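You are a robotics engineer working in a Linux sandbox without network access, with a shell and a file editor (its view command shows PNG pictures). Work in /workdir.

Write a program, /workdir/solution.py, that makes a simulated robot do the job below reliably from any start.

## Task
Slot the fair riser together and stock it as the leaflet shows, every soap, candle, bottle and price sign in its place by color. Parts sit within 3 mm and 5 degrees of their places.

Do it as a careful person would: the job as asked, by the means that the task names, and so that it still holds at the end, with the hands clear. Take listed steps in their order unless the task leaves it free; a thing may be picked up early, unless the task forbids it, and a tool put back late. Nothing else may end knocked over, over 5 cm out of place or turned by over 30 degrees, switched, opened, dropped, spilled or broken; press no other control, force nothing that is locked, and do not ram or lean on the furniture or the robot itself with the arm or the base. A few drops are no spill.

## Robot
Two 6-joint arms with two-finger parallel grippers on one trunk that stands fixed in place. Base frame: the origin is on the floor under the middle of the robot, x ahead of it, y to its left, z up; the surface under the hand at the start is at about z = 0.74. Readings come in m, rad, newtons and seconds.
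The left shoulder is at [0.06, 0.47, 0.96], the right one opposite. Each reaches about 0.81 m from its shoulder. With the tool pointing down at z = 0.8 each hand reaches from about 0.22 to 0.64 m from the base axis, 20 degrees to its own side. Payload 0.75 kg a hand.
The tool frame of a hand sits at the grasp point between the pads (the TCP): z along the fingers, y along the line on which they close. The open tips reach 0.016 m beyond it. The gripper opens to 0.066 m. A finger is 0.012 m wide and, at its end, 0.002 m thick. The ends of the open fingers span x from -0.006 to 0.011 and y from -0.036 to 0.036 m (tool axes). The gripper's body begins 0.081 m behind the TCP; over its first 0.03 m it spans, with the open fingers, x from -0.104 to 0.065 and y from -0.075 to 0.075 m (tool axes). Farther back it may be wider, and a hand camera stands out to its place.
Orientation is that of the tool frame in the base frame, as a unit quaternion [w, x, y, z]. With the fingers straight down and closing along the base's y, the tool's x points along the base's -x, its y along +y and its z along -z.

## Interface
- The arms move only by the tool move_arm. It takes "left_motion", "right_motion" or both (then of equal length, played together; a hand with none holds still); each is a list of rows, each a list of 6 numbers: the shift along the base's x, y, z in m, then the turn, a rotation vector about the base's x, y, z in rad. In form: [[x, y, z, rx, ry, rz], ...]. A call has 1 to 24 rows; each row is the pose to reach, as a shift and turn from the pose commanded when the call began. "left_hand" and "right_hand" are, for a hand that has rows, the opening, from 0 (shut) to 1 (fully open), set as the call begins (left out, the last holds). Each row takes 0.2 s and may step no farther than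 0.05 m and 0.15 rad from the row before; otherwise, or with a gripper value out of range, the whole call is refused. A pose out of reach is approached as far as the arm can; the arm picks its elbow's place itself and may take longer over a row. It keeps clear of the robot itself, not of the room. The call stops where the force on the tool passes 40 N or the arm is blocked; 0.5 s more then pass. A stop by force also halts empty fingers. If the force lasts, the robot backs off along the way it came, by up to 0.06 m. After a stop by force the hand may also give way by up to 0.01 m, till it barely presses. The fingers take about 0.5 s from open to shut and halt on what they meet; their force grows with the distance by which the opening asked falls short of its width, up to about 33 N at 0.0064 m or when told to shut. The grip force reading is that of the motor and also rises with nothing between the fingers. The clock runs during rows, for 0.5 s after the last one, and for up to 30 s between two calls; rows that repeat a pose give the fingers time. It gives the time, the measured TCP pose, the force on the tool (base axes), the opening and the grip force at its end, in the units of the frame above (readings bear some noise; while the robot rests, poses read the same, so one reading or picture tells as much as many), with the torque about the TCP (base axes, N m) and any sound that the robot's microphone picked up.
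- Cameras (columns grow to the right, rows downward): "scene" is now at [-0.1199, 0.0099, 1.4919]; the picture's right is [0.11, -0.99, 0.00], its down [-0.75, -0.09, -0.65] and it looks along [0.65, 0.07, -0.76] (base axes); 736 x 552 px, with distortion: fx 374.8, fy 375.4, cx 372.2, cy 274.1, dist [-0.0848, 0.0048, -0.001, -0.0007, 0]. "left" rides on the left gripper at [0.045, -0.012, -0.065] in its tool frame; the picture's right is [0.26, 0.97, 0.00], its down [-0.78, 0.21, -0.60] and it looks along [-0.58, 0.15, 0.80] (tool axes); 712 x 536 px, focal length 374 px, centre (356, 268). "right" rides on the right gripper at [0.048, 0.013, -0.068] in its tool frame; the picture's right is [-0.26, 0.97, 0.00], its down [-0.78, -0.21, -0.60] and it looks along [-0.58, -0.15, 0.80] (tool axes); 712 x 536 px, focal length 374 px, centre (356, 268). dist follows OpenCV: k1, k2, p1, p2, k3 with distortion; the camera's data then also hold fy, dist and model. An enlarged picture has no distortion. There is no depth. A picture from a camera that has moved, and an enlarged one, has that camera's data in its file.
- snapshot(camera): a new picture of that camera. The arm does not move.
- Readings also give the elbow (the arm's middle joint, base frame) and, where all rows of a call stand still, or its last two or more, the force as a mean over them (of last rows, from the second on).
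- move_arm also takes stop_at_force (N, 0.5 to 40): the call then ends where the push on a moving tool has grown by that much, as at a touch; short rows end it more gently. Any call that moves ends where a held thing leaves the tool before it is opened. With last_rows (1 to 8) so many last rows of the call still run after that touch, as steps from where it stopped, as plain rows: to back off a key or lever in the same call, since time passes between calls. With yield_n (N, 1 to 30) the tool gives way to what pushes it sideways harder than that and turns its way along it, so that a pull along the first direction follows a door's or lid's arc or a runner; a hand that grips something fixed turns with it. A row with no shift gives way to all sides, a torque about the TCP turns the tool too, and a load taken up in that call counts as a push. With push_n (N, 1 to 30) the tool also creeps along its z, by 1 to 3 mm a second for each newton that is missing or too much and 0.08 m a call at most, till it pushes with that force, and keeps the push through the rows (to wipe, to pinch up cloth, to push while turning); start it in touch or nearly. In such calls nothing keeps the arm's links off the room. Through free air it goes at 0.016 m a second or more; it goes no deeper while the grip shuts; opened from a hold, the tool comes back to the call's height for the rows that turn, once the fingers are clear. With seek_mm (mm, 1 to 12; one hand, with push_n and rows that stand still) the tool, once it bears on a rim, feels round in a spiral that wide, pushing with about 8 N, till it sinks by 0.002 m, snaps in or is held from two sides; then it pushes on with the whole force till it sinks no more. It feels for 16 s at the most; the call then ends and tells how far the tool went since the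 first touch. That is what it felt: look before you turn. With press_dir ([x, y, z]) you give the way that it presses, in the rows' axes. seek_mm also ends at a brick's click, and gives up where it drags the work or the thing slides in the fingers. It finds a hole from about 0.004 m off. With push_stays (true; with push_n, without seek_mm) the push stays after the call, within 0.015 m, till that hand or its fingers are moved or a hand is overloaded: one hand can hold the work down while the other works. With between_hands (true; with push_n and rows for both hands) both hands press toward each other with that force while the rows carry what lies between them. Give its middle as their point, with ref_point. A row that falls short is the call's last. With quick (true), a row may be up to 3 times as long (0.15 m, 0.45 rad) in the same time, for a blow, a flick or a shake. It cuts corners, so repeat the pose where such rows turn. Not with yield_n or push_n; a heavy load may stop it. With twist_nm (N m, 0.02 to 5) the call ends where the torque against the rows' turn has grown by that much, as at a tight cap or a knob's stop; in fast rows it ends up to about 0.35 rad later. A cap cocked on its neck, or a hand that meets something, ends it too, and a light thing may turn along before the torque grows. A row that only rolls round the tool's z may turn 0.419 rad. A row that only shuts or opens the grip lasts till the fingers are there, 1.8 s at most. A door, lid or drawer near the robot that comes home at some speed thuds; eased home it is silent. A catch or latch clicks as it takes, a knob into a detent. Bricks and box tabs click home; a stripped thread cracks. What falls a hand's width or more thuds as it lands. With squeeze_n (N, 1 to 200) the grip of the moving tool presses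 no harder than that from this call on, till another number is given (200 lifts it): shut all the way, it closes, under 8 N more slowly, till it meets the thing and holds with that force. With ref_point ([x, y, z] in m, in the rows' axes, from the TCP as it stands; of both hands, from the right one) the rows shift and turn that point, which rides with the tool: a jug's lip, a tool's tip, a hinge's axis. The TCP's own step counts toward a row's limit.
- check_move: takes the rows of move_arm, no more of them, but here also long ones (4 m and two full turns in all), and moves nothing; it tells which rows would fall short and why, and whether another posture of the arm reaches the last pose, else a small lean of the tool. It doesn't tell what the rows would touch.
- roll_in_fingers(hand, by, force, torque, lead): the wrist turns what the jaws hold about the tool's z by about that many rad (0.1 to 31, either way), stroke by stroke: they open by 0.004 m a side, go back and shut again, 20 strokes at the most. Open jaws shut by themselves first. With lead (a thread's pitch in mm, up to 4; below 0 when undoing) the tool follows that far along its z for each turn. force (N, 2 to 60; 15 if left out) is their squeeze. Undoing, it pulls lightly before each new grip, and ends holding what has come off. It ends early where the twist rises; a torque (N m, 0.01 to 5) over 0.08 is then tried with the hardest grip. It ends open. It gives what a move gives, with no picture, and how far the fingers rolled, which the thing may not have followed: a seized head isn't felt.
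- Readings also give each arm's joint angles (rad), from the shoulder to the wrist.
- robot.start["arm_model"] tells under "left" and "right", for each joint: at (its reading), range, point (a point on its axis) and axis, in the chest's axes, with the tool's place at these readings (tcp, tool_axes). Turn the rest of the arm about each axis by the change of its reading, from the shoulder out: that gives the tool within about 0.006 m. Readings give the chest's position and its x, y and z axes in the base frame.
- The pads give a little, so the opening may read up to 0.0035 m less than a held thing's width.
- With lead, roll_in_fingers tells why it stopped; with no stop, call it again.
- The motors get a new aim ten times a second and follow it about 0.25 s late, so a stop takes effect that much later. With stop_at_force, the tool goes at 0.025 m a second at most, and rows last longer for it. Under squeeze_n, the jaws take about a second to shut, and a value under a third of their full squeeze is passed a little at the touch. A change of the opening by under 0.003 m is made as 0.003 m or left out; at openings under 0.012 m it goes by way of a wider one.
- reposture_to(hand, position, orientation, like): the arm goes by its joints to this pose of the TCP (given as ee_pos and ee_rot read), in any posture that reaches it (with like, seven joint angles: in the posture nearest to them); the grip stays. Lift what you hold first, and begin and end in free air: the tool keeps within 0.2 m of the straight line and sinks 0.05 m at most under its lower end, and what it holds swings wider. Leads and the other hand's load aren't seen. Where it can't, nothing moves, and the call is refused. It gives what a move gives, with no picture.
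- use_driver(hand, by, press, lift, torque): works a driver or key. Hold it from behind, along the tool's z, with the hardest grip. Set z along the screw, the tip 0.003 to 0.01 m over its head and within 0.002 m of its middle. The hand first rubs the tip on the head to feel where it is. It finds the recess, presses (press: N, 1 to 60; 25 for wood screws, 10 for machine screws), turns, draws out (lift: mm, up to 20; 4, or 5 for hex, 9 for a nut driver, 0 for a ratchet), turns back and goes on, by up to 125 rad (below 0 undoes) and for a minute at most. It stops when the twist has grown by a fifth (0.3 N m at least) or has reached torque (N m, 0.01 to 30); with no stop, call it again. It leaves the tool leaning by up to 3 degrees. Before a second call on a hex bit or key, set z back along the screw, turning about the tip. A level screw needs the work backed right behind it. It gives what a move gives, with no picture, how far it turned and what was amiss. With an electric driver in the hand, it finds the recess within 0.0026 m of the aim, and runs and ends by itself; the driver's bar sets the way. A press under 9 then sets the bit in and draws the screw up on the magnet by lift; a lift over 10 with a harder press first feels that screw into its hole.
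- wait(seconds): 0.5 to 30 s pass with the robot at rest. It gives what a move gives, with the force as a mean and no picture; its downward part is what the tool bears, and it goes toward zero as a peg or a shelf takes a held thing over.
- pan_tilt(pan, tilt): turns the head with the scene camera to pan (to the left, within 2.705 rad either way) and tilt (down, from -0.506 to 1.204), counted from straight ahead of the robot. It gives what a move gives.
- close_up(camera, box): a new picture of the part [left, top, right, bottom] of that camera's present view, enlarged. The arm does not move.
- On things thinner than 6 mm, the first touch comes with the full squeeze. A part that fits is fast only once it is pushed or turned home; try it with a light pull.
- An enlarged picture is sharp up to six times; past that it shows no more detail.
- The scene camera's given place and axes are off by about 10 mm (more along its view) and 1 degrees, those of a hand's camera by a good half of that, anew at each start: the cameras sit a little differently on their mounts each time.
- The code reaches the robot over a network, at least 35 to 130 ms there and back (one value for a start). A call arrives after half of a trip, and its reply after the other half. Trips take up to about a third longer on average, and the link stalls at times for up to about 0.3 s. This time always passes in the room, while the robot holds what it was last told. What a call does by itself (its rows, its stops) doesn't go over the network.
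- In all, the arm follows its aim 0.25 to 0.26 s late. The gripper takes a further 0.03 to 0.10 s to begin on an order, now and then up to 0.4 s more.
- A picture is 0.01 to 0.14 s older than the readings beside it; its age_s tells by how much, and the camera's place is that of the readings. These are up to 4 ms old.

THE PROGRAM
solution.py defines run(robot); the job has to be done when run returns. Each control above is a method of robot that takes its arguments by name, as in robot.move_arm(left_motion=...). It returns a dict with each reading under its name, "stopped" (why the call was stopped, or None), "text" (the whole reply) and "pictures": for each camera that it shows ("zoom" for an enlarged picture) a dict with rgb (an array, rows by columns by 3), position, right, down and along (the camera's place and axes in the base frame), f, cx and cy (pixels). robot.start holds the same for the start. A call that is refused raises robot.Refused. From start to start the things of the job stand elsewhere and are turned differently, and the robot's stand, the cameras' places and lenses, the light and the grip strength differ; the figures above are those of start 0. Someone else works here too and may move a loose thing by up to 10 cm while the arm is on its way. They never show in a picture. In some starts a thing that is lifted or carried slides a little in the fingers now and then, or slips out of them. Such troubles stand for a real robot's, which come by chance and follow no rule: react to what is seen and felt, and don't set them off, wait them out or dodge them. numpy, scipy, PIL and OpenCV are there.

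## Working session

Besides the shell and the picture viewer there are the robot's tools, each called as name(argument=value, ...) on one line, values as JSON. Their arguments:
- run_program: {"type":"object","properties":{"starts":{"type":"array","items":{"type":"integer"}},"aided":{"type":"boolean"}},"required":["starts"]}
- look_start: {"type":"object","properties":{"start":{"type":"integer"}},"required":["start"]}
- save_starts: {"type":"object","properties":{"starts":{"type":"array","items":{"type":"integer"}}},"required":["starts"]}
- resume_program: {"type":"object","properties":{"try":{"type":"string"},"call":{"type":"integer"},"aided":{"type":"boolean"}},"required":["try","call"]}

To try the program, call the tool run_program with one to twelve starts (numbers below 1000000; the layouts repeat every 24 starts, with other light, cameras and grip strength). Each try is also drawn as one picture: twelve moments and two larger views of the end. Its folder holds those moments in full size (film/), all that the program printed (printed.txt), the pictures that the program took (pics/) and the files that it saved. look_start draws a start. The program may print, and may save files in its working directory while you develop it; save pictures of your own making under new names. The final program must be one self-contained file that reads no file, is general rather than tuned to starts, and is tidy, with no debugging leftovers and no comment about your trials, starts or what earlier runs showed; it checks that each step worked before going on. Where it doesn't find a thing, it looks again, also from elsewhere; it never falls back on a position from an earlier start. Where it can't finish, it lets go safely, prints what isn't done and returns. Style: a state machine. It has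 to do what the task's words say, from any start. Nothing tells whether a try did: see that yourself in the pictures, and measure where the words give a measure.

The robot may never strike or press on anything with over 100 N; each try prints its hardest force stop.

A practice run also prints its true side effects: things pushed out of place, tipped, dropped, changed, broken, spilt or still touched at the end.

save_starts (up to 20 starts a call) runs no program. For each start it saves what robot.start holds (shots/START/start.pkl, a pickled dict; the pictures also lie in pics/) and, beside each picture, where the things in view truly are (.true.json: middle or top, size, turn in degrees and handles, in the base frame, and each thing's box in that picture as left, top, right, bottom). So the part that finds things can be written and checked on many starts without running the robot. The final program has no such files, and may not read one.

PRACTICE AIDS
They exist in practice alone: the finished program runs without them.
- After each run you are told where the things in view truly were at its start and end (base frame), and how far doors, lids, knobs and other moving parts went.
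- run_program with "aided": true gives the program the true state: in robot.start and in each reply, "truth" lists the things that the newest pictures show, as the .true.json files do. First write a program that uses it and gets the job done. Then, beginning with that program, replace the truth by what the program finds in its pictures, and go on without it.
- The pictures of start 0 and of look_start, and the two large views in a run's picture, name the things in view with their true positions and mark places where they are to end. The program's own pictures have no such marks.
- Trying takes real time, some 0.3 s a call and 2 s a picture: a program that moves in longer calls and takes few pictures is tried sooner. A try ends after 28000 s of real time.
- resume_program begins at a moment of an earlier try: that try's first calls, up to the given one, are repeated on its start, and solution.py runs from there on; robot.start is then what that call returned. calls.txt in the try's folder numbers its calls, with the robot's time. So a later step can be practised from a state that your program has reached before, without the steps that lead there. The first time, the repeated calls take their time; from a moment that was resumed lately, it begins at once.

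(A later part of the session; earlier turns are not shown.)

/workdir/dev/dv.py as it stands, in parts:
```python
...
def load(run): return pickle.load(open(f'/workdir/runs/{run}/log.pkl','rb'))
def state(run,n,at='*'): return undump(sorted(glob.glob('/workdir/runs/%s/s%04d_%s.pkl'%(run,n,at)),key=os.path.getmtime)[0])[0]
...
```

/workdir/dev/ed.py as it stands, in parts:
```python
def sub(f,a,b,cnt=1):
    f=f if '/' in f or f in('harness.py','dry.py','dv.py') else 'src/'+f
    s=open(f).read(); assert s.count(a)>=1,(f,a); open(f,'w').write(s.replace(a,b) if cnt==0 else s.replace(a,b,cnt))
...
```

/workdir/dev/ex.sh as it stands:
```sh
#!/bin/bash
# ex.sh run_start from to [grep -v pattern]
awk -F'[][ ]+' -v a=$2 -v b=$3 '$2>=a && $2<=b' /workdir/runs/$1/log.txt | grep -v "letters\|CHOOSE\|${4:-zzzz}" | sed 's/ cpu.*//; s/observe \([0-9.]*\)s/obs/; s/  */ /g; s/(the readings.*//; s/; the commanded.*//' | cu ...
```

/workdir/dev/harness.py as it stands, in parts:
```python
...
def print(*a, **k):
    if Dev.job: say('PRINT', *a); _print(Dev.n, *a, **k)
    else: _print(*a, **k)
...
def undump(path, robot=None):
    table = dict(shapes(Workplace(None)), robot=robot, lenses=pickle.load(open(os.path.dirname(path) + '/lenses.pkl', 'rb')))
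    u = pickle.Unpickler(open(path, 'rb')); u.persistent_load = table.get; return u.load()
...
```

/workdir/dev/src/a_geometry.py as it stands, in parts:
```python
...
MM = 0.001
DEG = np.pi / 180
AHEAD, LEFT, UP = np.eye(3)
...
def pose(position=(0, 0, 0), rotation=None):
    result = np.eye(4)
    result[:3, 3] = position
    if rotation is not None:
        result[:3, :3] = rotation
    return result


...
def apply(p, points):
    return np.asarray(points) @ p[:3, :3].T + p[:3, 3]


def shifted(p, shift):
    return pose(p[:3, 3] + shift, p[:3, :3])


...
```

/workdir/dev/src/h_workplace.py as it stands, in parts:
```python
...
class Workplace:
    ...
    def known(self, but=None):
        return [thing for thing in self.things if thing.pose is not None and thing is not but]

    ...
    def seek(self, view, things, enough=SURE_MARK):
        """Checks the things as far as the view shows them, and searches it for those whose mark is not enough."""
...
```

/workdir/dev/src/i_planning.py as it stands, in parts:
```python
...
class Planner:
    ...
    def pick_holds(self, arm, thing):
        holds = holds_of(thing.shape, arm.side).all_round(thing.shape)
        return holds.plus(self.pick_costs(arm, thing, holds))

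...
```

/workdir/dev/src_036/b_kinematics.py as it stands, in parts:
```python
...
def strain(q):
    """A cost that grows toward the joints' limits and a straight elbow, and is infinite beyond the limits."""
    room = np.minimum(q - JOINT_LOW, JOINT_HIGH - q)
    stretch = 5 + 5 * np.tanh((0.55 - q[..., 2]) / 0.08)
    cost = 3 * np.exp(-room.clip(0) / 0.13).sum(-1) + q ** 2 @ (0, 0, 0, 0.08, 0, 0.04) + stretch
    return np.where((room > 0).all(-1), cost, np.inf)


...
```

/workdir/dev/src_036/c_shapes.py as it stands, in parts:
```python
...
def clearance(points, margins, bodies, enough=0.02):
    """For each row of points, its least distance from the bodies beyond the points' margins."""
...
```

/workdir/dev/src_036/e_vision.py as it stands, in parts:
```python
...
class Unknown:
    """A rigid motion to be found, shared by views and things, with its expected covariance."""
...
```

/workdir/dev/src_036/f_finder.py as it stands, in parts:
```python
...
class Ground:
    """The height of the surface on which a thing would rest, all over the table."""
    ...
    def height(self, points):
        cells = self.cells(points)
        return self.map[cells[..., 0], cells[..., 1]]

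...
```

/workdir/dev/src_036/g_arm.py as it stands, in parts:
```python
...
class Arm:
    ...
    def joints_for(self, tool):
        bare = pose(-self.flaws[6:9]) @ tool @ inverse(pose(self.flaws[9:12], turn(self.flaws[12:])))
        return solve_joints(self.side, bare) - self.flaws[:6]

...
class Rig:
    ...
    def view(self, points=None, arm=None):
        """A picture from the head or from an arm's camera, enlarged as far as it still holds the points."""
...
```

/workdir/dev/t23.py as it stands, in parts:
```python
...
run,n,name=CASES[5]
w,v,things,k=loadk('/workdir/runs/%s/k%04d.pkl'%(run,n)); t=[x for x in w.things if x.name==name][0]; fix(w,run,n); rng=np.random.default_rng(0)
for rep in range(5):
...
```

View /workdir/v/a.png

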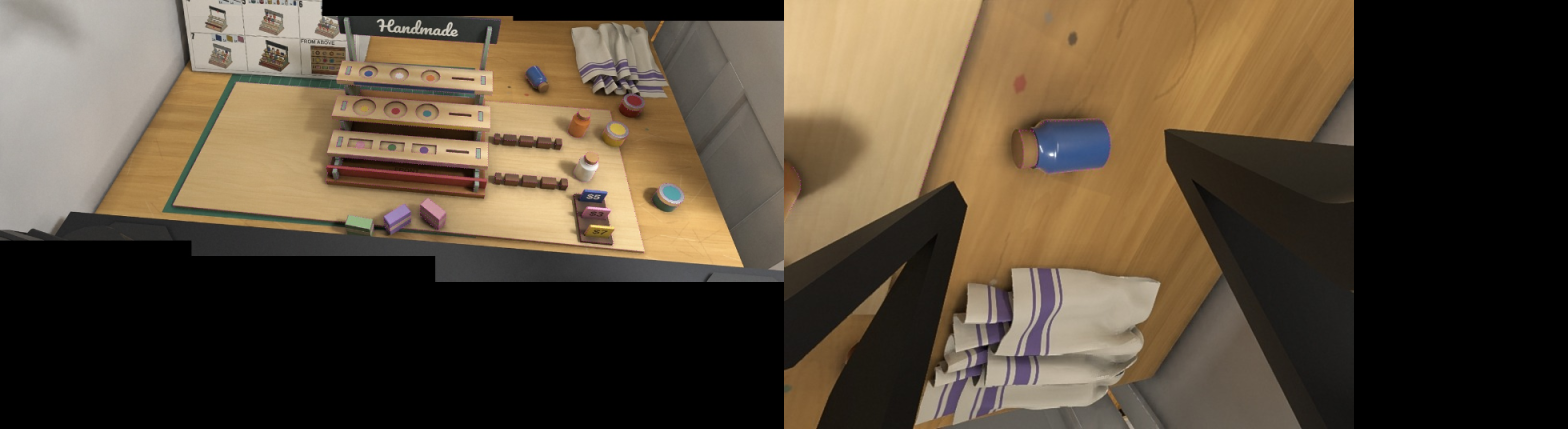

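```bash
cd /workdir/dev; cat src/f_finder.py; grep -n -A14 "def room_shape" src/d_parts.py
```

```text
# ---------------------------------------------------------------- finding things

# Each paint in light and in shade, as log(red/green), log(blue/green) and log(brightness),
# counted from the colour of the tray.
PAINTS = {
    "blue": ((-0.47, 0.78, -0.15), (-0.28, 0.62, -0.95), (-0.2, 0.49, -0.65)), "pink": ((0.12, 0.45, 0.35), (0.24, 0.33, -0.55)),
    "green": ((-0.36, 0.03, 0.15), (-0.54, -0.14, -0.4), (-0.26, -0.06, -0.6)),
    "purple": ((0, 0.67, 0.25), (0.09, 0.8, -0.3), (0.05, 0.5, -0.55)),
    "red": ((0.8, 0.33, -0.45), (0.8, -0.2, -1.35)), "coral": ((0.55, 0.25, -0.1), (0.47, 0.02, -0.85), (0.68, -0.08, -1.25)),
    "teal": ((-0.78, 0.38, -0.1), (-0.26, 0.08, -0.75)), "yellow": ((-0.04, -0.52, 0.1), (0.08, -0.75, -0.7)),
    "orange": ((0.33, -0.28, -0.05), (0.48, -0.45, -0.65), (0.26, -0.29, -0.5)),
    "white": ((-0.17, 0.34, 0.5), (-0.08, 0.15, -0.3)),
    "tin": ((-0.2, 0.37, 0.35), (-0.12, 0.3, -0.3)), "sage": ((-0.3, 0.22, 0.15), (-0.28, 0.16, -0.3), (-0.15, 0.05, -1.15)),
    "slate": ((-0.28, 0.36, -0.8), (-0.08, 0.2, -1.6)), "cherry": ((0.17, -0.14, 0), (0.21, -0.18, -0.4)),
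    "slot": ((0.12, 0.02, -0.85), (0.2, -0.15, -0.9), (0.4, -0.57, -1.7), (0.55, -0.8, -2.3)),
    "walnut": ((0.04, 0.2, -0.8), (0.18, -0.1, -1.15)), "mat": ((-0.6, 0.16, -0.35), (-0.55, 0.1, -0.6)),
}
SHADES = np.stack(np.meshgrid(np.arange(-1.2, 1.2, 0.04), np.arange(-1.2, 1.2, 0.04),
                              np.arange(-2.4, 1.2, 0.15), indexing="ij"), -1)
RESTS = np.array([np.eye(3), about(0, np.pi / 2), about(0, -np.pi / 2),
                  about(1, np.pi / 2), about(1, -np.pi / 2), about(0, np.pi)])
SEATED_DOUBT = doubt(1.5, 1.5)
# Rounds of a search: the blur that is used, and the size of the steps.
ROUNDS = ((0, 1), (0, 0.6), (1, 0.35), (1, 0.2), (2, 0.1), (2, 0))
TUMBLING_ROUNDS = ((0, 1), (0, 1), (0, 0.8), (0, 0.6), (0, 0.4), (1, 0.3), (1, 0.2), (1, 0.15), (2, 0.1), (2, 0))


@cache
def paint_table(paint):
    """How much each shade is like the paint; in the dark, hue tells little."""
    tones = [np.add(a, np.subtract(b, a) * share) for a, b in itertools.combinations(PAINTS[paint], 2)
             for share in np.linspace(0, 1, 6)]
    spread = np.array([0.09, 0.12, 0.3]) + (-1.7 - SHADES[..., 2:]).clip(0) * (0.3, 0.5, 0)
    distance = np.min([(((SHADES - tone) / spread) ** 2).sum(-1) for tone in tones], 0)
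    return np.exp(-0.5 * distance).astype(np.float32).ravel()


def leans(thing):
    return (RESTS[np.nonzero(thing.shape.rests)][:, 2] @ thing.pose[2, :3]).max() < np.cos(4 * DEG)


class Ground:
    """The height of the surface on which a thing would rest, all over the table."""

    CELL = 2 * MM

    def __init__(self, bench, things):
        self.map = np.full((700, 900), -1, np.float32)
        tops = [apply(bench.pose, solid.corners) for solid in bench.shape.solids[:2]]
        tops += [thing.box for thing in things if thing.shape.bears_things]
        for top in sorted(tops, key=lambda points: points[:, 2].max()):
            outline = cv2.convexHull(self.cells(top)[:, ::-1].astype(np.int32))
            cv2.fillConvexPoly(self.map, outline, float(np.sort(top[:, 2])[4:].mean()))

    def cells(self, points):
        return np.clip(np.rint((points[..., :2] + (0.1, 0.9)) / self.CELL).astype(int), 0, (699, 899))

    def height(self, points):
        cells = self.cells(points)
        return self.map[cells[..., 0], cells[..., 1]]

    def resting_doubt(self, thing, eye):
        """A thing that lies over an edge may lean, one on even ground doesn't, and one that leans may be anywhere."""
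        if leans(thing):
            spread, ray = doubt(5, 8), unit(thing.centre - eye) * thing.shape.radius / 5
            spread[:3, :3] += np.outer(ray, ray)
            return spread
        if np.ptp(self.height(thing.box)) < 3 * MM:
            return doubt((4, 4, 1.2), (0.6, 0.6, 4))
        lean = min(12, 0.4 / thing.shape.radius + 2)
        return doubt(5, (lean, lean, 4))


class Finder:
    """Searches one view for things, by their paint and their edges."""

    BLURS = (5, 2.5, 1.2)

    def __init__(self, view, bench, room, things):
        self.view, self.bench, self.room = view, bench, room
        self.random = np.random.default_rng(int(view.rgb[::16, ::16].sum()))
        tray = apply(bench.pose, self.random.uniform((-0.2, -0.43, 0.001), (0.13, 0.43, 0.001), (1500, 3)))
        tray = tray[view.shows(tray, things)]
        colours = (sample(view.smooth, view.project(tray)[0][None]) if len(tray) > 20 else view.smooth).reshape(-1, 3)
        bright = colours[np.argsort(colours[:, 1])[len(colours) * 55 // 100:len(colours) * 85 // 100]]
        tones = np.log(view.smooth * 1.08 / np.median(bright, 0).clip(20) + 0.02)
        features = (tones[..., 0] - tones[..., 1], tones[..., 2] - tones[..., 1], tones.mean(2))
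        origin, step = SHADES[0, 0, 0], SHADES[1, 1, 1] - SHADES[0, 0, 0]
        self.shades = np.ravel_multi_index([np.rint((f - o) / s).astype(int) for f, o, s in zip(features, origin, step)],
                                           SHADES.shape[:3], mode="clip")

    @cached_property
    def grain(self):
        """Which way the edges run at each pixel, as a doubled angle, for each blur."""
        dx, dy = (cv2.Sobel(self.view.smooth, cv2.CV_32F, *order, scale=1 / 8) for order in ((1, 0), (0, 1)))
        grain = np.dstack([(dy * dy - dx * dx).sum(2), -2 * (dx * dy).sum(2)])
        grain /= (dx * dx + dy * dy).sum(2)[..., None] + 40
        return [cv2.GaussianBlur(grain, (0, 0), blur) * np.float32(np.sqrt(blur)) for blur in self.BLURS]

    def likeness(self, paint):
        return paint_table(paint)[self.shades]

    def covered(self, bodies):
        """Where the bodies fill the view."""
        mask = np.zeros(self.shades.shape, np.uint8)
        for body in bodies:
            for solid in body.shape.solids:
                pixels, depth = self.view.project(apply(body.pose, solid.corners))
                if depth.min() > 0.005:
                    cv2.fillConvexPoly(mask, cv2.convexHull(np.rint(pixels).astype(np.int32)), 1)
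        return mask > 0

    def rate(self, shape, turns, places, level, tumbling):
        """How well the shape would match at each of many poses; a tumbling one should also fill its patch of paint."""
        view = self.view
        turns, places = view.pose[:3, :3].T @ turns, apply(inverse(view.pose), places)
        eyes = -np.einsum("nji,nj->ni", turns, places)
        turns, places = turns.astype(np.float32), places.astype(np.float32)[..., None]

        def pixels(seen):
            return (seen[:, :2] / seen[:, 2:].clip(0.01) * view.focal).transpose(0, 2, 1) + view.centre

        painted = area = 0
        for paint, skin in self.skin.items():
            shown = (eyes @ skin[:, 1].T - (skin[:, 0] * skin[:, 1]).sum(1)).clip(0) / np.linalg.norm(eyes, axis=1)[:, None]
            values = sample(self.maps[paint][level], pixels(turns @ skin[:, 0].T + places))
            painted += (values * shown).sum(1) / shown.sum(1).clip(0.5) / len(self.skin)
            area += shown.mean(1)
        edges = shape.edges[self.some_edges].astype(np.float32)
        seen, heading = turns @ edges[:, 0].T + places, turns @ edges[:, 1].T
        u, v = (heading[:, i] * seen[:, 2] - seen[:, i] * heading[:, 2] for i in (0, 1))
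        grain = sample(self.grain[level], pixels(seen))
        lined = (grain[..., 0] * (u * u - v * v) + grain[..., 1] * 2 * u * v) / (u * u + v * v + 1e-9)
        shown = facing(shape, eyes, self.some_edges)
        return painted * (painted * area if tumbling else 1) * (0.4 + (lined * shown).sum(1) / shown.sum(1).clip(8))

    def prepare(self, shape, covered):
        self.skin = {paint: self.random.permutation(skin)[:96 // len(shape.skin)].astype(np.float32)
                     for paint, skin in shape.skin.items()}
        plain, boost = np.where(covered, 0.25, 1).astype(np.float32), 1 if shape.stands_alone else 2
        self.maps = {paint: [cv2.GaussianBlur((boost * self.likeness(paint)).clip(0, 1) * plain, (0, 0), blur * 0.6)
                             for blur in self.BLURS] for paint in shape.skin}
        bends = np.linalg.norm(np.cross(shape.edges[:, 2], shape.edges[:, 3]), axis=1)
        share = np.where(shape.edge_kind == OUTLINE, 0.3 * bends, 1) * np.sqrt(shape.edge_trust)
        self.some_edges = self.random.choice(len(share), 90, False, share / share.sum())

    def scatter(self, shape, ground, covered, turns):
        """For each of the turns, a place that puts a painted spot of the shape on a pixel of that colour."""
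        pixels, spots = [], []
        for (paint, skin), some in zip(self.skin.items(), np.array_split(turns, len(self.skin))):
            weight = (self.maps[paint][-1] * ~covered)[::2, ::2].astype(float) ** 2
            weight = (weight / (0.03 + cv2.blur(weight, (41, 41))).clip(0.03)).ravel() + 1e-12
            chosen = self.random.choice(len(weight), len(some), p=weight / weight.sum())
            pixels.append(2 * np.array(np.unravel_index(chosen, covered[::2, ::2].shape)[::-1]).T)
            spots.append(self.random.choice(skin[:, 0], len(some)))
        rays, arms = self.view.rays(np.vstack(pixels)), np.einsum("nij,nj->ni", turns, np.vstack(spots) - shape.centre)
        levels = np.where(self.random.random(len(turns)) < 0.75, TRAY_TOP - 0.004,
                          self.random.choice(np.unique(ground.map)[1:], len(turns)))
        rise = levels + arms[:, 2] + shape.depth_below(turns) - self.view.eye[2]
        return self.view.eye + rays * (rise / np.minimum(rays[:, 2], -0.05))[:, None] - arms

    def breed(self, shape, ground, turns, centres, tumbling=False):
        """Keeps the best poses and tries others near them, ever nearer; returns the best apart."""
        eye = self.view.eye
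        rounds, (families, family, children) = (TUMBLING_ROUNDS, (20, 5, 30)) if tumbling else (ROUNDS, (6, 12, 14))
        spin = np.full(3, 0.2) if tumbling else UP * 0.012 / shape.radius
        for level, step in rounds:
            heights = ground(centres).clip(0.7) + shape.depth_below(turns)
            centres = eye + (centres - eye) * ((heights - eye[2]) / (centres[:, 2] - eye[2]))[:, None]
            rating = self.rate(shape, turns, centres - turns @ shape.centre, level, tumbling) * (ground(centres) > 0)
            order, leaders, chosen = np.argsort(-rating)[:100 * families], [], []
            while len(order) and len(leaders) < families:
                cosines = (turns[order] * turns[order[0]]).sum(1)[:, [2] if shape.is_round else [0, 2]]
                parallel = (cosines > 0.85 if tumbling else abs(cosines) > 0.7).all(1)
                alike = (np.linalg.norm(centres[order] - centres[order[0]], axis=1) < (0.04 if tumbling else 0.025)) & parallel
                leaders.append(order[0])
                chosen += list(order[alike][:family])
                order = order[~alike]
            if step:
                parents = np.repeat(chosen, children)
                noise = self.random.standard_normal((len(parents), 6)) * step * (np.arange(len(parents)) % children > 0)[:, None]
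                turns = Rotation.from_rotvec(noise[:, 3:] * spin).as_matrix() @ turns[parents]
                centres = centres[parents] + noise[:, :3] * (7 * MM + 0.05 * shape.radius) * (1, 1, 0)
        return [pose(centres[i] - turns[i] @ shape.centre, turns[i]) for i in leaders]

    def paint_match(self, thing, bodies):
        """The mean likeness of the thing's skin where it shows, and the share of it that shows."""
        means, shares = [], []
        for paint, skin in thing.shape.skin.items():
            points, normals = apply(thing.pose, skin[:, 0]), skin[:, 1] @ thing.pose[:3, :3].T
            area = ((self.view.eye - points) * normals).sum(1).clip(0)
            shown = (area > 0) & self.view.shows(points + MM * normals, bodies)
            shares.append(area[shown].sum() / max(area.sum(), 1e-6))
            if shown.any():
                columns, rows = np.rint(self.view.project(points[shown])[0].clip(0, self.view.size - 1)).astype(int).T
                means.append(np.average(paint_table(paint)[self.shades[rows, columns]], 0, area[shown]))
        return np.prod(means) ** (1 / len(means)) if means else 0, np.mean(shares)

    def painted(self, thing, bodies):
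        likeness, share = self.paint_match(thing, bodies)
        return likeness * np.sqrt(share)

    def is_slotted(self, thing, guess):
        gaps = [apart(thing.shape, guess, self.bench.pose @ slot) for slot in thing.slots]
        return thing.seated or any(shift < 15 * MM and angle < 8 * DEG for shift, angle in gaps)

    def best_of(self, thing, guesses, others, solids=()):
        """The guess that fits best, as a mark and a body with its doubt.

        It should not be sunk in the solids, and a plate that is out of its slot is easily mistaken if seen edge-on.
        """
        ground, best = Ground(self.bench, others), (0, None)
        guesses = [guess @ lookalike for guess in guesses
                   for lookalike in thing.shape.lookalikes[:1 if self.is_slotted(thing, guess) else None]]
        for guess, loosely in itertools.product(guesses, (False,) if thing.seated else (False, True)):
            trial = Body(thing.name, thing.shape, guess)
            if self.painted(trial, others) < max(0.1, best[0]):
                continue
            spread = ground.resting_doubt(trial, self.view.eye) if loosely else SEATED_DOUBT
            for share in (1, 0.3, 0.05) if loosely and leans(trial) else (1,):
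                unknown = Unknown([trial], trial.centre, share * spread)
                edges, support = Fit([self.view], [trial], others + [trial, self.bench], [unknown]).score()
            trial.doubt = unknown.covariance
            sunk = clearance(apply(trial.pose, trial.shape.probes)[None], 0, solids)[0] < -3.5 * MM
            mark = edges * self.painted(trial, others) * min(1, support / 20) * (0.5 if sunk else 1)
            if thing.slots and not self.is_slotted(thing, trial.pose):
                mark *= edges * abs(unit(trial.centre - self.view.eye) @ trial.pose[:3, 1]) ** 0.3
            elif thing.slots and apart(thing.shape, guess, trial.pose)[0] > 4 * MM:
                mark *= 0.8
            best = max(best, (mark, trial), key=lambda result: result[0])
        return best

    def search(self, thing, others):
        """Looks for the thing all over the view: resting on a side, and if it leans or has got lost, turned anyhow."""
        shape, ground, solids = thing.shape, Ground(self.bench, others), others + [self.room]
        covered = self.covered([other for other in others if not other.shape.bears_things] + self.view.screens + [self.room])
        self.prepare(shape, covered)
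        count = int(5000 + 50000 * shape.radius)
        turns = about(2, self.random.uniform(0, 2 * np.pi, count)) @ RESTS[self.random.choice(6, count, p=shape.rests)]
        best = self.best_of(thing, self.breed(shape, ground.height, turns, self.scatter(shape, ground, covered, turns)), others, solids)
        hint = best[1].pose if best[0] > 0.25 and leans(best[1]) else thing.last_pose
        if best[0] < 0.55 and hint is not None:
            swings = self.random.standard_normal((20000, 3)) * self.random.choice((0.3, 0.6, 1.2, 3), (20000, 1))
            turns = Rotation.from_rotvec(swings).as_matrix() @ hint[:3, :3]
            guesses = self.breed(shape, ground.height, turns, self.scatter(shape, ground, covered, turns), tumbling=True)
            best = max(best, self.best_of(thing, guesses, others, solids), key=lambda result: result[0])
        return best
35:def room_shape():
36-    """The outlines of the table and the mat, and what stands round them: leaflet, cloth, door and walls."""
37-    shape = Shape()
38-    shape.rim(-235, 570, -598.5, 602.5, -9, hollow=False)
39-    shape.rim(-214.8, 244.3, -129.6, 470, -8.5, hollow=False)
40-    shape.solids.append(Solid([(x, y, z) for x, z in ((170, -9), (370, -9), (255, 300), (285, 300))
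41-                               for y in (142, 580)]))
42-    shape.solid(190, 450, -600, -390, -9, 15)
43-    shape.solid(-215, 700, -730, -668, -300, 1200)
44-    shape.solid(-160, 15, -670, -608, 240, 290)
45-    shape.solid(-900, 700, 645, 750, -300, 1200)
46-    shape.solid(-900, 700, 585, 650, 380, 800)
47-    shape.solid(570, 700, -730, 750, -9, 1200)
48-    return shape
49-
```

```bash
cd /workdir/dev; cat > t37.py <<'E'
from dv import *
def seekcase(run,n):
    w,views,things,k=undump('/workdir/runs/%s/k%04d.pkl'%(run,n)); v=views[0]; v.rgb=cv2.imdecode(v.rgb,1); return w,v,things,k
def low(w,t):
    p=apply(t.pose,t.shape.probes); return (p[:,2]-Ground(w.bench,w.known(but=t)).height(p)).min()*1e3
if sys.argv[0].endswith('t37.py'):
  for a in sys.argv[2:]:
    run,n=a.split(':'); w,v,things,k=seekcase(run,int(n)); t=[t for t in things if t.name==sys.argv[1]][0]
    w.seek(v,things,**k); print(a,'%.2f'%t.mark,t.pose is not None and ((t.centre*1e3).round(1),t.pose[:3,2],'low %.1f'%low(w,t),np.sqrt(np.diag(t.doubt))/np.repeat([MM,DEG],3)))
E
python t37.py "blue bottle" 036_start54:{371,374,537,543,549}; python - <<'E'
from t37 import *
j=state('036_start54',374,'plan'); t=j.thing; w=j.workplace; print(low(w,t), np.unique(Ground(w.bench,[]).map)); a=j.rig.arms[1]
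for dz in (0,3,6,9,12):
    p=t.pose; t.pose=shifted(p,UP*dz*MM); h=j.planner.pick_holds(a,t); print(dz,np.isfinite(h.costs).sum(),h.costs.min()); t.pose=p
E
```

```text
036_start54:371 0.57 (array([ 644.4, -218.5,  757.1]), array([-0.92, -0.4 , -0.02]), 'low -0.7', array([2.9 , 2.56, 1.46, 1.73, 1.33, 1.46]))
036_start54:374 0.56 (array([ 644. , -218.4,  756.6]), array([-0.92, -0.4 , -0.02]), 'low -1.5', array([2.56, 2.51, 1.  , 1.69, 1.02, 1.11]))
036_start54:537 0.40 (array([ 651.2, -217.8,  748.9]), array([-0.91, -0.41, -0.11]), 'low -8.4', array([2.6 , 2.51, 0.97, 1.42, 0.96, 1.1 ]))
036_start54:543 0.35 (array([ 644.6, -219. ,  757.2]), array([-0.92, -0.4 , -0.02]), 'low -0.5', array([2.6 , 2.5 , 0.9 , 1.68, 0.93, 1.08]))
036_start54:549 0.50 (array([ 649.9, -214.3,  750.4]), array([-0.92, -0.39, -0.09]), 'low -7.2', array([2.59, 2.54, 1.03, 1.44, 0.94, 1.1 ]))
-8.17396002507853 [-1.    0.74  0.75]
0 0 inf
3 16 2.5740756496136914
6 30 1.797275623287216
9 52 1.2990090162098071
12 74 1.0497086939245772
```

```bash
cd /workdir/dev; python - <<'E'
from ed import *
sub('f_finder.py','''    def resting_doubt(self, thing, eye):''','''    def depth_of(self, thing):
        """How deep the thing would be sunk in the lowest ground under it."""
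        return self.height(thing.box).clip(self.table).min() - apply(thing.pose, thing.shape.probes)[:, 2].min()

    def resting_doubt(self, thing, eye):''')
sub('f_finder.py','''        tops += [thing.box''','''        self.table = min(top[:, 2].max() for top in tops)
        tops += [thing.box''')
sub('f_finder.py','''                unknown = Unknown([trial], trial.centre, share * spread)
''','''                if share < 1:
                    ray = self.view.eye - trial.centre
                    trial.pose = shifted(trial.pose, ray / max(ray[2], 0.05) * max(ground.depth_of(trial), 0))
                unknown = Unknown([trial], trial.centre, share * spread)
''')
sub('f_finder.py','''            sunk = clearance(apply(trial.pose, trial.shape.probes)[None], 0, solids)[0] < -3.5 * MM
''','''            sunk = max(ground.depth_of(trial), -clearance(apply(trial.pose, trial.shape.probes)[None], 0, solids)[0]) > 3.5 * MM
''')
E
sed -n 8,34p src/d_parts.py; python t37.py "blue bottle" 036_start54:{371,374,537,543,549,555,561}; W=170 bash ex.sh 036_start55 1100 1200 "move\|settle" | cut -c1-150 | head -90
```

```text
COLOURS = {"soap": ("pink", "green", "purple"), "candle": ("yellow", "red", "teal"),
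           "bottle": ("blue", "white", "orange")}
SIGN_COLOURS = {"bottle": "blue", "candle": "yellow", "soap": "pink"}
RACK_SLOTS = [place(x, y) for x, y in ((-35, -190), (-35, -224), (-32, -260), (-32, -297))]
HOLDER_SLOTS = [place(x, -355, 2, -90) for x in (-187, -151, -115)]
LETTERING = np.random.default_rng(0).uniform((-96, -30, 14), (-78, 30, 14), (400, 3)) * MM
HALF_TURNS = np.array([np.eye(4), place(yaw=180)])
SIGN_FACE = np.array([(x, 0, z) for x in np.linspace(-17, 17, 23) for z in np.linspace(3, 37, 23)]) * MM
PRICE_FIELD = (abs(SIGN_FACE - 24.8 * MM * UP) < (12 * MM, 1, 8 * MM)).all(1)
SIGN_ROLLS = np.array([twist(np.r_[0, 0, 0, angle * DEG * LEFT], 20 * MM * UP) for angle in (0, 90, 180, 270)])


def bench_shape():
    """The tray with its rack and sign holder, on the mat and the table."""
    shape = Shape()
    shape.block(-205, 134.5, -439.5, 439.5, -9, 0)
    shape.solid(-235, 570, -599, 602, -38, -9)
    shape.block(-201, -101.5, -383, -327, 0, 9.5)
    for x in (-85, 15):
        shape.block(x - 8, x + 8, -314, -175, 0, 20)
        shape.patch("walnut", (x - 6, x + 6, -220, -195, 20, 20), UP)
    shape.patch("walnut", (-195, -105, -382, -377, 10, 10), UP)
    shape.patch("mat", (150, 235, -120, 100, -9, -9), UP)
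    shape.patch("mat", (-200, 130, 445, 465, -9, -9), UP)
    return shape


036_start54:371 0.57 (array([ 643.5, -218.2,  757.8]), array([-0.92, -0.4 , -0.02]), 'low -0.0', array([2.91, 2.56, 1.46, 1.73, 1.32, 1.47]))
036_start54:374 0.56 (array([ 643.7, -218.4,  757.1]), array([-0.92, -0.39, -0.01]), 'low -1.1', array([2.56, 2.51, 0.99, 1.69, 1.02, 1.11]))
036_start54:537 0.35 (array([ 643.8, -219. ,  757.3]), array([-0.92, -0.4 , -0.01]), 'low -0.9', array([2.56, 2.51, 0.9 , 1.68, 0.93, 1.07]))
036_start54:543 0.32 (array([ 644.4, -219. ,  757.4]), array([-0.92, -0.4 , -0.02]), 'low -0.4', array([2.6 , 2.5 , 0.9 , 1.67, 0.93, 1.08]))
036_start54:549 0.47 (array([ 644.3, -218. ,  757.4]), array([-0.92, -0.38, -0.02]), 'low -0.8', array([2.58, 2.54, 1.03, 1.7 , 0.96, 1.1 ]))
036_start54:555 0.58 (array([ 643.6, -218.7,  757.6]), array([-0.92, -0.39, -0.01]), 'low -0.5', array([2.55, 2.51, 0.96, 1.69, 1.02, 1.12]))
036_start54:561 0.48 (array([ 643.7, -218.5,  757.5]), array([-0.92, -0.4 , -0.01]), 'low -0.7', array([2.58, 2.51, 1.19, 1.7 , 1.06, 1.13]))
[1101 2004] obs q0.78 n1 S:0.78/590 key 0.80/46 r:0.86/249 key 0.81/47 yellow sign(-0.2 0.2 -0.3 |0.2 0.1 -0.1) candle shelf(0.2 0.9 -0.0 |0.0 0.0 0.1
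[1101 2004] to seat (3.5 4.5 9.1 |1.6 -0.9 -0.2) misfit 4.52
[1101 2004] WITHDRAW yellow sign right 
[1104 2006] obs q0.82 n1 S:0.82/561 key 0.85/64 r:0.85/247 key 0.89/49 yellow sign(0.7 -0.6 0.1 |-0.4 -0.2 -0.1)
[1104 2006] to seat (6.0 8.5 29.9 |1.9 -2.0 0.5) misfit 8.54
[1104 2006] ALIGN yellow sign right 
[1108 2014] obs q0.79 n1 S:0.82/618 key 0.80/64 r:0.85/263 key 0.88/48 yellow sign(-0.2 0.2 -0.1 |0.1 0.1 0.0)
[1108 2014] to seat (0.4 1.9 19.7 |0.5 -0.2 0.1) misfit 1.92
[1117 2038] obs q0.80 n1 S:0.82/625 key 0.81/63 r:0.87/261 key 0.85/47 yellow sign(-0.1 0.1 0.2 |0.1 0.0 0.1)
[1117 2038] to seat (1.8 2.3 17.1 |0.5 -0.4 -0.3) misfit 2.32
[1124 2062] INSERT yellow sign right 
[1125 2064] nudge -9.6 (-0.8 0.4 -8.0 |0.2 -0.1 0.3) F [3.5, 3.2, 3.1]
[1126 2067] nudge -9.6 (1.7 2.0 -0.2 |0.9 -0.4 -0.4) F [-8.3, -7.4, 7.5]
[1128 2067] obs q0.80 n1 S:0.80/600 key 0.83/49 r:0.85/249 key 0.82/48 yellow sign(-0.4 0.4 0.1 |0.1 0.1 0.0)
[1128 2067] to seat (3.2 5.1 9.2 |1.8 -0.9 -0.4) misfit 5.13
[1128 2067] WITHDRAW yellow sign right 
[1131 2069] obs q0.81 n1 S:0.82/557 key 0.82/63 r:0.85/249 key 0.89/47 yellow sign(0.6 -0.5 0.1 |-0.1 -0.1 -0.1)
[1131 2069] to seat (6.5 9.5 28.4 |2.4 -1.8 -0.2) misfit 9.48
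[1131 2069] ALIGN yellow sign right 
[1135 2076] obs q0.80 n3 S:0.81/612 key 0.81/63 r:0.89/233 key 0.86/42 yellow sign(-0.2 -1.8 -4.6 |-3.8 0.0 0.1)
[1135 2076] to seat (2.7 2.7 12.6 |-3.4 -0.6 0.1) misfit 2.74
[1144 2101] obs q0.76 n1 S:0.82/632 key 0.76/65 r:0.87/244 key 0.86/43 yellow sign(-0.2 0.1 0.0 |0.1 0.1 0.0)
[1144 2101] to seat (0.5 2.9 16.6 |0.5 -0.1 0.1) misfit 2.89
[1151 2125] INSERT yellow sign right 
[1152 2127] nudge -8.3 (0.4 0.7 -5.5 |0.2 0.0 -0.1) F [7.3, 5.9, 4.9]
[1153 2129] nudge -8.3 (0.4 2.3 -0.3 |0.6 -0.3 -0.1) F [2.0, 0.6, 6.7]
[1155 2129] obs q0.73 n1 S:0.73/597 key 0.79/42 r:0.77/233 key 0.82/38 yellow sign(-0.3 0.2 0.2 |-0.1 0.0 0.3) candle shelf(0.2 2.3 -0.0 |0.0 0.0 0.1)
[1155 2129] to seat (1.9 4.0 9.0 |0.7 -0.4 0.3) misfit 3.97
[1155 2129] WITHDRAW yellow sign right 
[1158 2131] obs q0.80 n1 S:0.81/582 key 0.81/64 r:0.82/260 key 0.88/43 yellow sign(0.5 -0.7 -0.1 |-0.5 -0.1 -0.4) candle shelf(-0.2 -2.2 0.0 |0.0 0.0 
[1158 2131] to seat (2.6 8.9 27.0 |1.0 -1.1 0.5) misfit 8.93
[1158 2131] ALIGN yellow sign right 
[1162 2139] obs q0.76 n1 S:0.81/639 key 0.77/65 r:0.81/255 key 0.82/42 yellow sign(-0.2 0.3 -0.5 |0.2 0.0 0.1)
[1162 2139] to seat (1.7 0.6 17.5 |1.0 -0.8 0.0) misfit 1.74
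[1171 2163] obs q0.79 n1 S:0.82/646 key 0.80/66 r:0.83/249 key 0.85/42 yellow sign(-0.2 0.1 0.2 |0.1 0.1 -0.0)
[1171 2163] to seat (0.5 0.8 16.6 |0.2 -0.2 0.2) misfit 0.77
[1178 2187] INSERT yellow sign right 
[1179 2189] nudge -9.6 (1.2 0.8 -5.0 |0.4 -0.2 -0.2) F [1.8, 0.0, 3.1]
[1180 2192] nudge -9.6 (-1.1 2.6 -4.5 |0.5 0.0 -0.1) F [-12.6, -13.8, 7.3]
[1182 2192] obs q0.70 n1 S:0.70/581 key 0.79/41 r:0.82/247 key 0.77/39 yellow sign(-0.1 0.4 0.3 |-0.3 0.1 0.3) candle shelf(0.3 2.7 -0.0 |-0.0 -0.0 0.
[1182 2192] to seat (0.4 2.0 8.0 |1.1 -0.7 -0.0) misfit 2.04
[1182 2192] FEEL yellow sign right 
[1183 2196] TEXT ['the right tool went since the first touch: [0.0004, -0.001, -0.0062]', 'stopped in row 3 (right hand): it sank and bears again, or 
[1185 2196] obs q0.65 n1 S:0.66/586 key 0.75/39 r:0.78/248 key 0.77/37 yellow sign(-0.4 1.7 1.5 |3.6 0.8 0.3) candle shelf(0.2 2.3 -0.0 |-0.0 0.0 0.0)
[1185 2196] to seat (-0.0 0.6 3.2 |4.8 0.3 0.3) misfit 0.68
[1185 2196] WITHDRAW yellow sign right 
[1186 2198] PRINT withdraw: the yellow sign does not go in
[1186 2198] RECOVER yellow sign right 
[1187 2199] INSPECT yellow sign right 
[1189 2199] obs q0.69 n7 S:0.75/528 key 0.84/56 r:0.70/305 key 0.81/51 yellow sign(0.7 3.7 -0.1 |0.9 -0.8 -0.4) right(0.3 5.3 0.4 |-0.0 -0.1 0.2)
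[1189 2199] to seat (5.8 10.9 49.1 |7.8 -3.4 -0.0) misfit 11.09
[1189 2199] ROUTE yellow sign right 
[1189 2199] BRING yellow sign right 
[1192 2203] obs q0.78 n1 S:0.78/627 key 0.79/65 r:0.82/284 key 0.87/40 yellow sign(0.4 -1.0 0.1 |0.5 -0.1 -0.2)
[1192 2203] to seat (-15.1 1.8 35.0 |0.7 -0.1 0.2) misfit 15.20
[1192 2203] ALIGN yellow sign right 
[1196 2210] obs q0.76 n1 S:0.77/594 key 0.79/63 r:0.85/277 key 0.89/45 yellow sign(-0.1 0.1 0.1 |-0.1 -0.1 -0.0)
[1196 2210] to seat (-0.6 -0.7 11.3 |-0.3 -0.1 -0.2) misfit 0.66
```

```bash
cd /workdir/dev; python - <<'E'
from dv import *
j=state('036_start55',1124,'insert'); print(j.arm.q, j.arm.joints_for(shifted(j.arm.pose,-UP*0.015)), j.arm.pose[:3,2], strain(j.arm.q))
E
W=110 bash ex.sh 036_start55 1104 1127 "settle"| cut -c1-110 | head -32;  W=110 bash ex.sh 036_start55 1196 1215 "settle\|move"| cut -c1-110 | head -12; sed -i 's/03\[1-5\]/036/' t31.py; python t31.py; python - <<'E'
import pickle
for r in pickle.load(open('elb.pkl','rb')):
    if len(r['settle'])>14: print(r['run'],r['n'],r['name'],r['q'].round(2),len(r['settle']),r['wd'])
E
```

```text
[0.79 1.06 0.63 0.66 0.93 2.06] [0.79 1.08 0.65 0.68 0.9  2.03] [ 0.02  0.74 -0.67] 3.1602513092646154
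[1104 2006] obs q0.82 n1 S:0.82/561 key 0.85/64 r:0.85/247 key 0.89/49 yellow sign(0.7 -0.6 0.1 |-0.4 -0.2 -0.
[1104 2006] to seat (6.0 8.5 29.9 |1.9 -2.0 0.5) misfit 8.54
[1104 2006] ALIGN yellow sign right 
[1105 2011] move r 13 (1.5 1.7 0.1 |0.6 -0.8 -0.1) F [7.2, 6.1, 1.6] w 3.8
[1106 2014] move r 13 (1.3 0.8 7.7 |0.3 -0.2 0.1) F [2.3, 2.1, 3.9] w 3.8
[1108 2014] obs q0.79 n1 S:0.82/618 key 0.80/64 r:0.85/263 key 0.88/48 yellow sign(-0.2 0.2 -0.1 |0.1 0.1 0.0)
[1108 2014] to seat (0.4 1.9 19.7 |0.5 -0.2 0.1) misfit 1.92
[1109 2018] move r 13 (1.3 0.2 2.2 |-0.1 -0.1 0.1) F [3.4, 2.7, 1.7] w 3.8
[1110 2021] move r 13 (0.6 1.8 4.7 |0.6 -0.1 0.2) F [-11.3, -12.1, 2.6] w 3.8
[1111 2024] move r 13 (2.1 1.5 5.5 |0.5 -0.7 0.0) F [-5.9, -6.8, 2.7] w 3.8
[1112 2028] move r 13 (1.8 1.9 3.7 |0.4 -0.1 0.1) F [-11.7, -12.5, 2.4] w 3.8
[1113 2031] move r 13 (2.4 2.4 4.6 |0.5 -0.7 0.1) F [-7.9, -7.9, 0.9] w 3.8
[1114 2035] move r 13 (1.7 1.2 3.3 |0.7 -0.6 -0.0) F [-11.0, -10.8, 1.9] w 3.8
[1115 2038] move r 13 (2.1 1.3 4.7 |0.5 -0.5 -0.4) F [-0.7, -0.3, 2.9] w 3.8
[1117 2038] obs q0.80 n1 S:0.82/625 key 0.81/63 r:0.87/261 key 0.85/47 yellow sign(-0.1 0.1 0.2 |0.1 0.0 0.1)
[1117 2038] to seat (1.8 2.3 17.1 |0.5 -0.4 -0.3) misfit 2.32
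[1118 2042] move r 13 (1.7 1.6 3.8 |0.3 -0.3 0.2) F [-9.5, -10.6, 3.1] w 3.8
[1119 2045] move r 13 (1.9 2.0 1.9 |0.6 -0.7 0.1) F [-0.6, -0.3, 0.2] w 3.8
[1120 2049] move r 13 (2.1 2.2 5.1 |0.4 -0.4 0.1) F [-12.3, -12.5, 1.6] w 3.8
[1121 2052] move r 13 (1.9 2.6 5.5 |0.4 -0.5 0.2) F [-11.1, -11.6, 2.5] w 3.8
[1122 2055] move r 13 (2.9 2.6 7.7 |1.1 -1.1 0.0) F [-4.2, -5.6, 3.8] w 3.8
[1123 2059] move r 13 (2.1 3.4 4.6 |0.7 -0.7 -0.0) F [-14.4, -15.0, 0.7] w 3.8
[1124 2062] move r 13 (3.3 1.8 5.0 |0.6 -0.5 -0.3) F [-12.8, -12.0, 2.8] w 3.8
[1124 2062] INSERT yellow sign right 
[1125 2064] nudge -9.6 (-0.8 0.4 -8.0 |0.2 -0.1 0.3) F [3.5, 3.2, 3.1]
[1126 2067] nudge -9.6 (1.7 2.0 -0.2 |0.9 -0.4 -0.4) F [-8.3, -7.4, 7.5]
[1196 2210] obs q0.76 n1 S:0.77/594 key 0.79/63 r:0.85/277 key 0.89/45 yellow sign(-0.1 0.1 0.1 |-0.1 -0.1 -0.
[1196 2210] to seat (-0.6 -0.7 11.3 |-0.3 -0.1 -0.2) misfit 0.66
[1201 2221] obs q0.76 n1 S:0.77/615 key 0.84/63 r:0.85/270 key 0.89/45 yellow sign(0.0 0.2 -0.1 |0.1 0.0 0.0)
[1201 2221] to seat (0.0 -0.1 11.5 |-0.1 -0.3 -0.1) misfit 0.08
[1201 2221] INSERT yellow sign right 
[1202 2224] nudge -13.5 (-0.5 0.9 -10.7 |0.2 0.3 -0.1) F [-12.6, -13.2, 4.8]
[1204 2224] obs q0.77 n1 S:0.79/589 key 0.81/35 r:0.78/249 key 0.87/35 yellow sign(-0.0 -2.0 -0.0 |-0.4 0.2 0.
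[1204 2224] to seat (0.1 0.9 0.8 |-0.3 0.3 -0.1) misfit 0.88
[1204 2224] RELEASE yellow sign right 
[1208 2228] obs q0.75 n1 S:0.78/736 key 0.75/51 r:0.77/386 key 0.82/37 yellow sign(0.2 0.6 0.9 |-0.2 0.4 -0.2)
[1208 2228] to seat (0.3 1.0 0.9 |-0.2 0.4 -0.1) misfit 0.96
[1208 2228] REVIEW yellow sign right 
0.5 0.6 1 settles 128.0 median 3.42 wd 9.00 {'sign': 1}
0.6 0.7 4 settles 5.2 median 0.82 wd 0.00 {'shelf': 1, 'rail': 1, 'sign': 1, 'header': 1}
0.7 0.8 9 settles 5.2 median 0.68 wd 0.00 {'shelf': 1, 'sign': 1, 'bottle': 3, 'candle': 4}
0.8 0.9 27 settles 6.9 median 0.78 wd 0.11 {'shelf': 4, 'bottle': 4, 'sign': 5, 'side': 4, 'header': 5, 'rail': 2, 'candle': 3}
0.9 1 15 settles 6.7 median 0.72 wd 0.13 {'side': 2, 'rail': 1, 'candle': 2, 'soap': 1, 'header': 1, 'shelf': 3, 'sign': 4, 'bottle': 1}
1 1.2 30 settles 6.0 median 0.72 wd 0.00 {'shelf': 7, 'header': 2, 'bottle': 5, 'candle': 5, 'sign': 5, 'rail': 1, 'side': 3, 'soap': 2}
1.2 1.5 57 settles 5.9 median 0.78 wd 0.11 {'bottle': 16, 'header': 1, 'soap': 6, 'sign': 8, 'side': 9, 'shelf': 11, 'candle': 5, 'rail': 1}
1.5 2 53 settles 5.5 median 0.76 wd 0.04 {'candle': 14, 'soap': 17, 'side': 3, 'shelf': 6, 'sign': 6, 'bottle': 3, 'rail': 3, 'header': 1}
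2 3 7 settles 5.7 median 1.02 wd 0.00 {'soap': 4, 'rail': 2, 'side': 1}
036_start49 44 left side [-0.05  0.8   1.75  1.38  1.37 -2.49] 16 0
036_start55 966 yellow sign [0.8  1.09 0.56 0.59 0.97 2.12] 128 9
036_start56 77 right side [ 0.97  0.76  1.31 -0.89  0.83 -1.58] 21 4
036_start64 242 header [ 0.29  0.64  0.86  0.76  1.44 -1.28] 27 3
036_start66 158 candle shelf [ 0.72  0.64  1.28 -0.03  1.2  -0.89] 16 0
036_start70 842 green soap [0.59 0.3  1.94 0.28 0.78 1.86] 17 1
```

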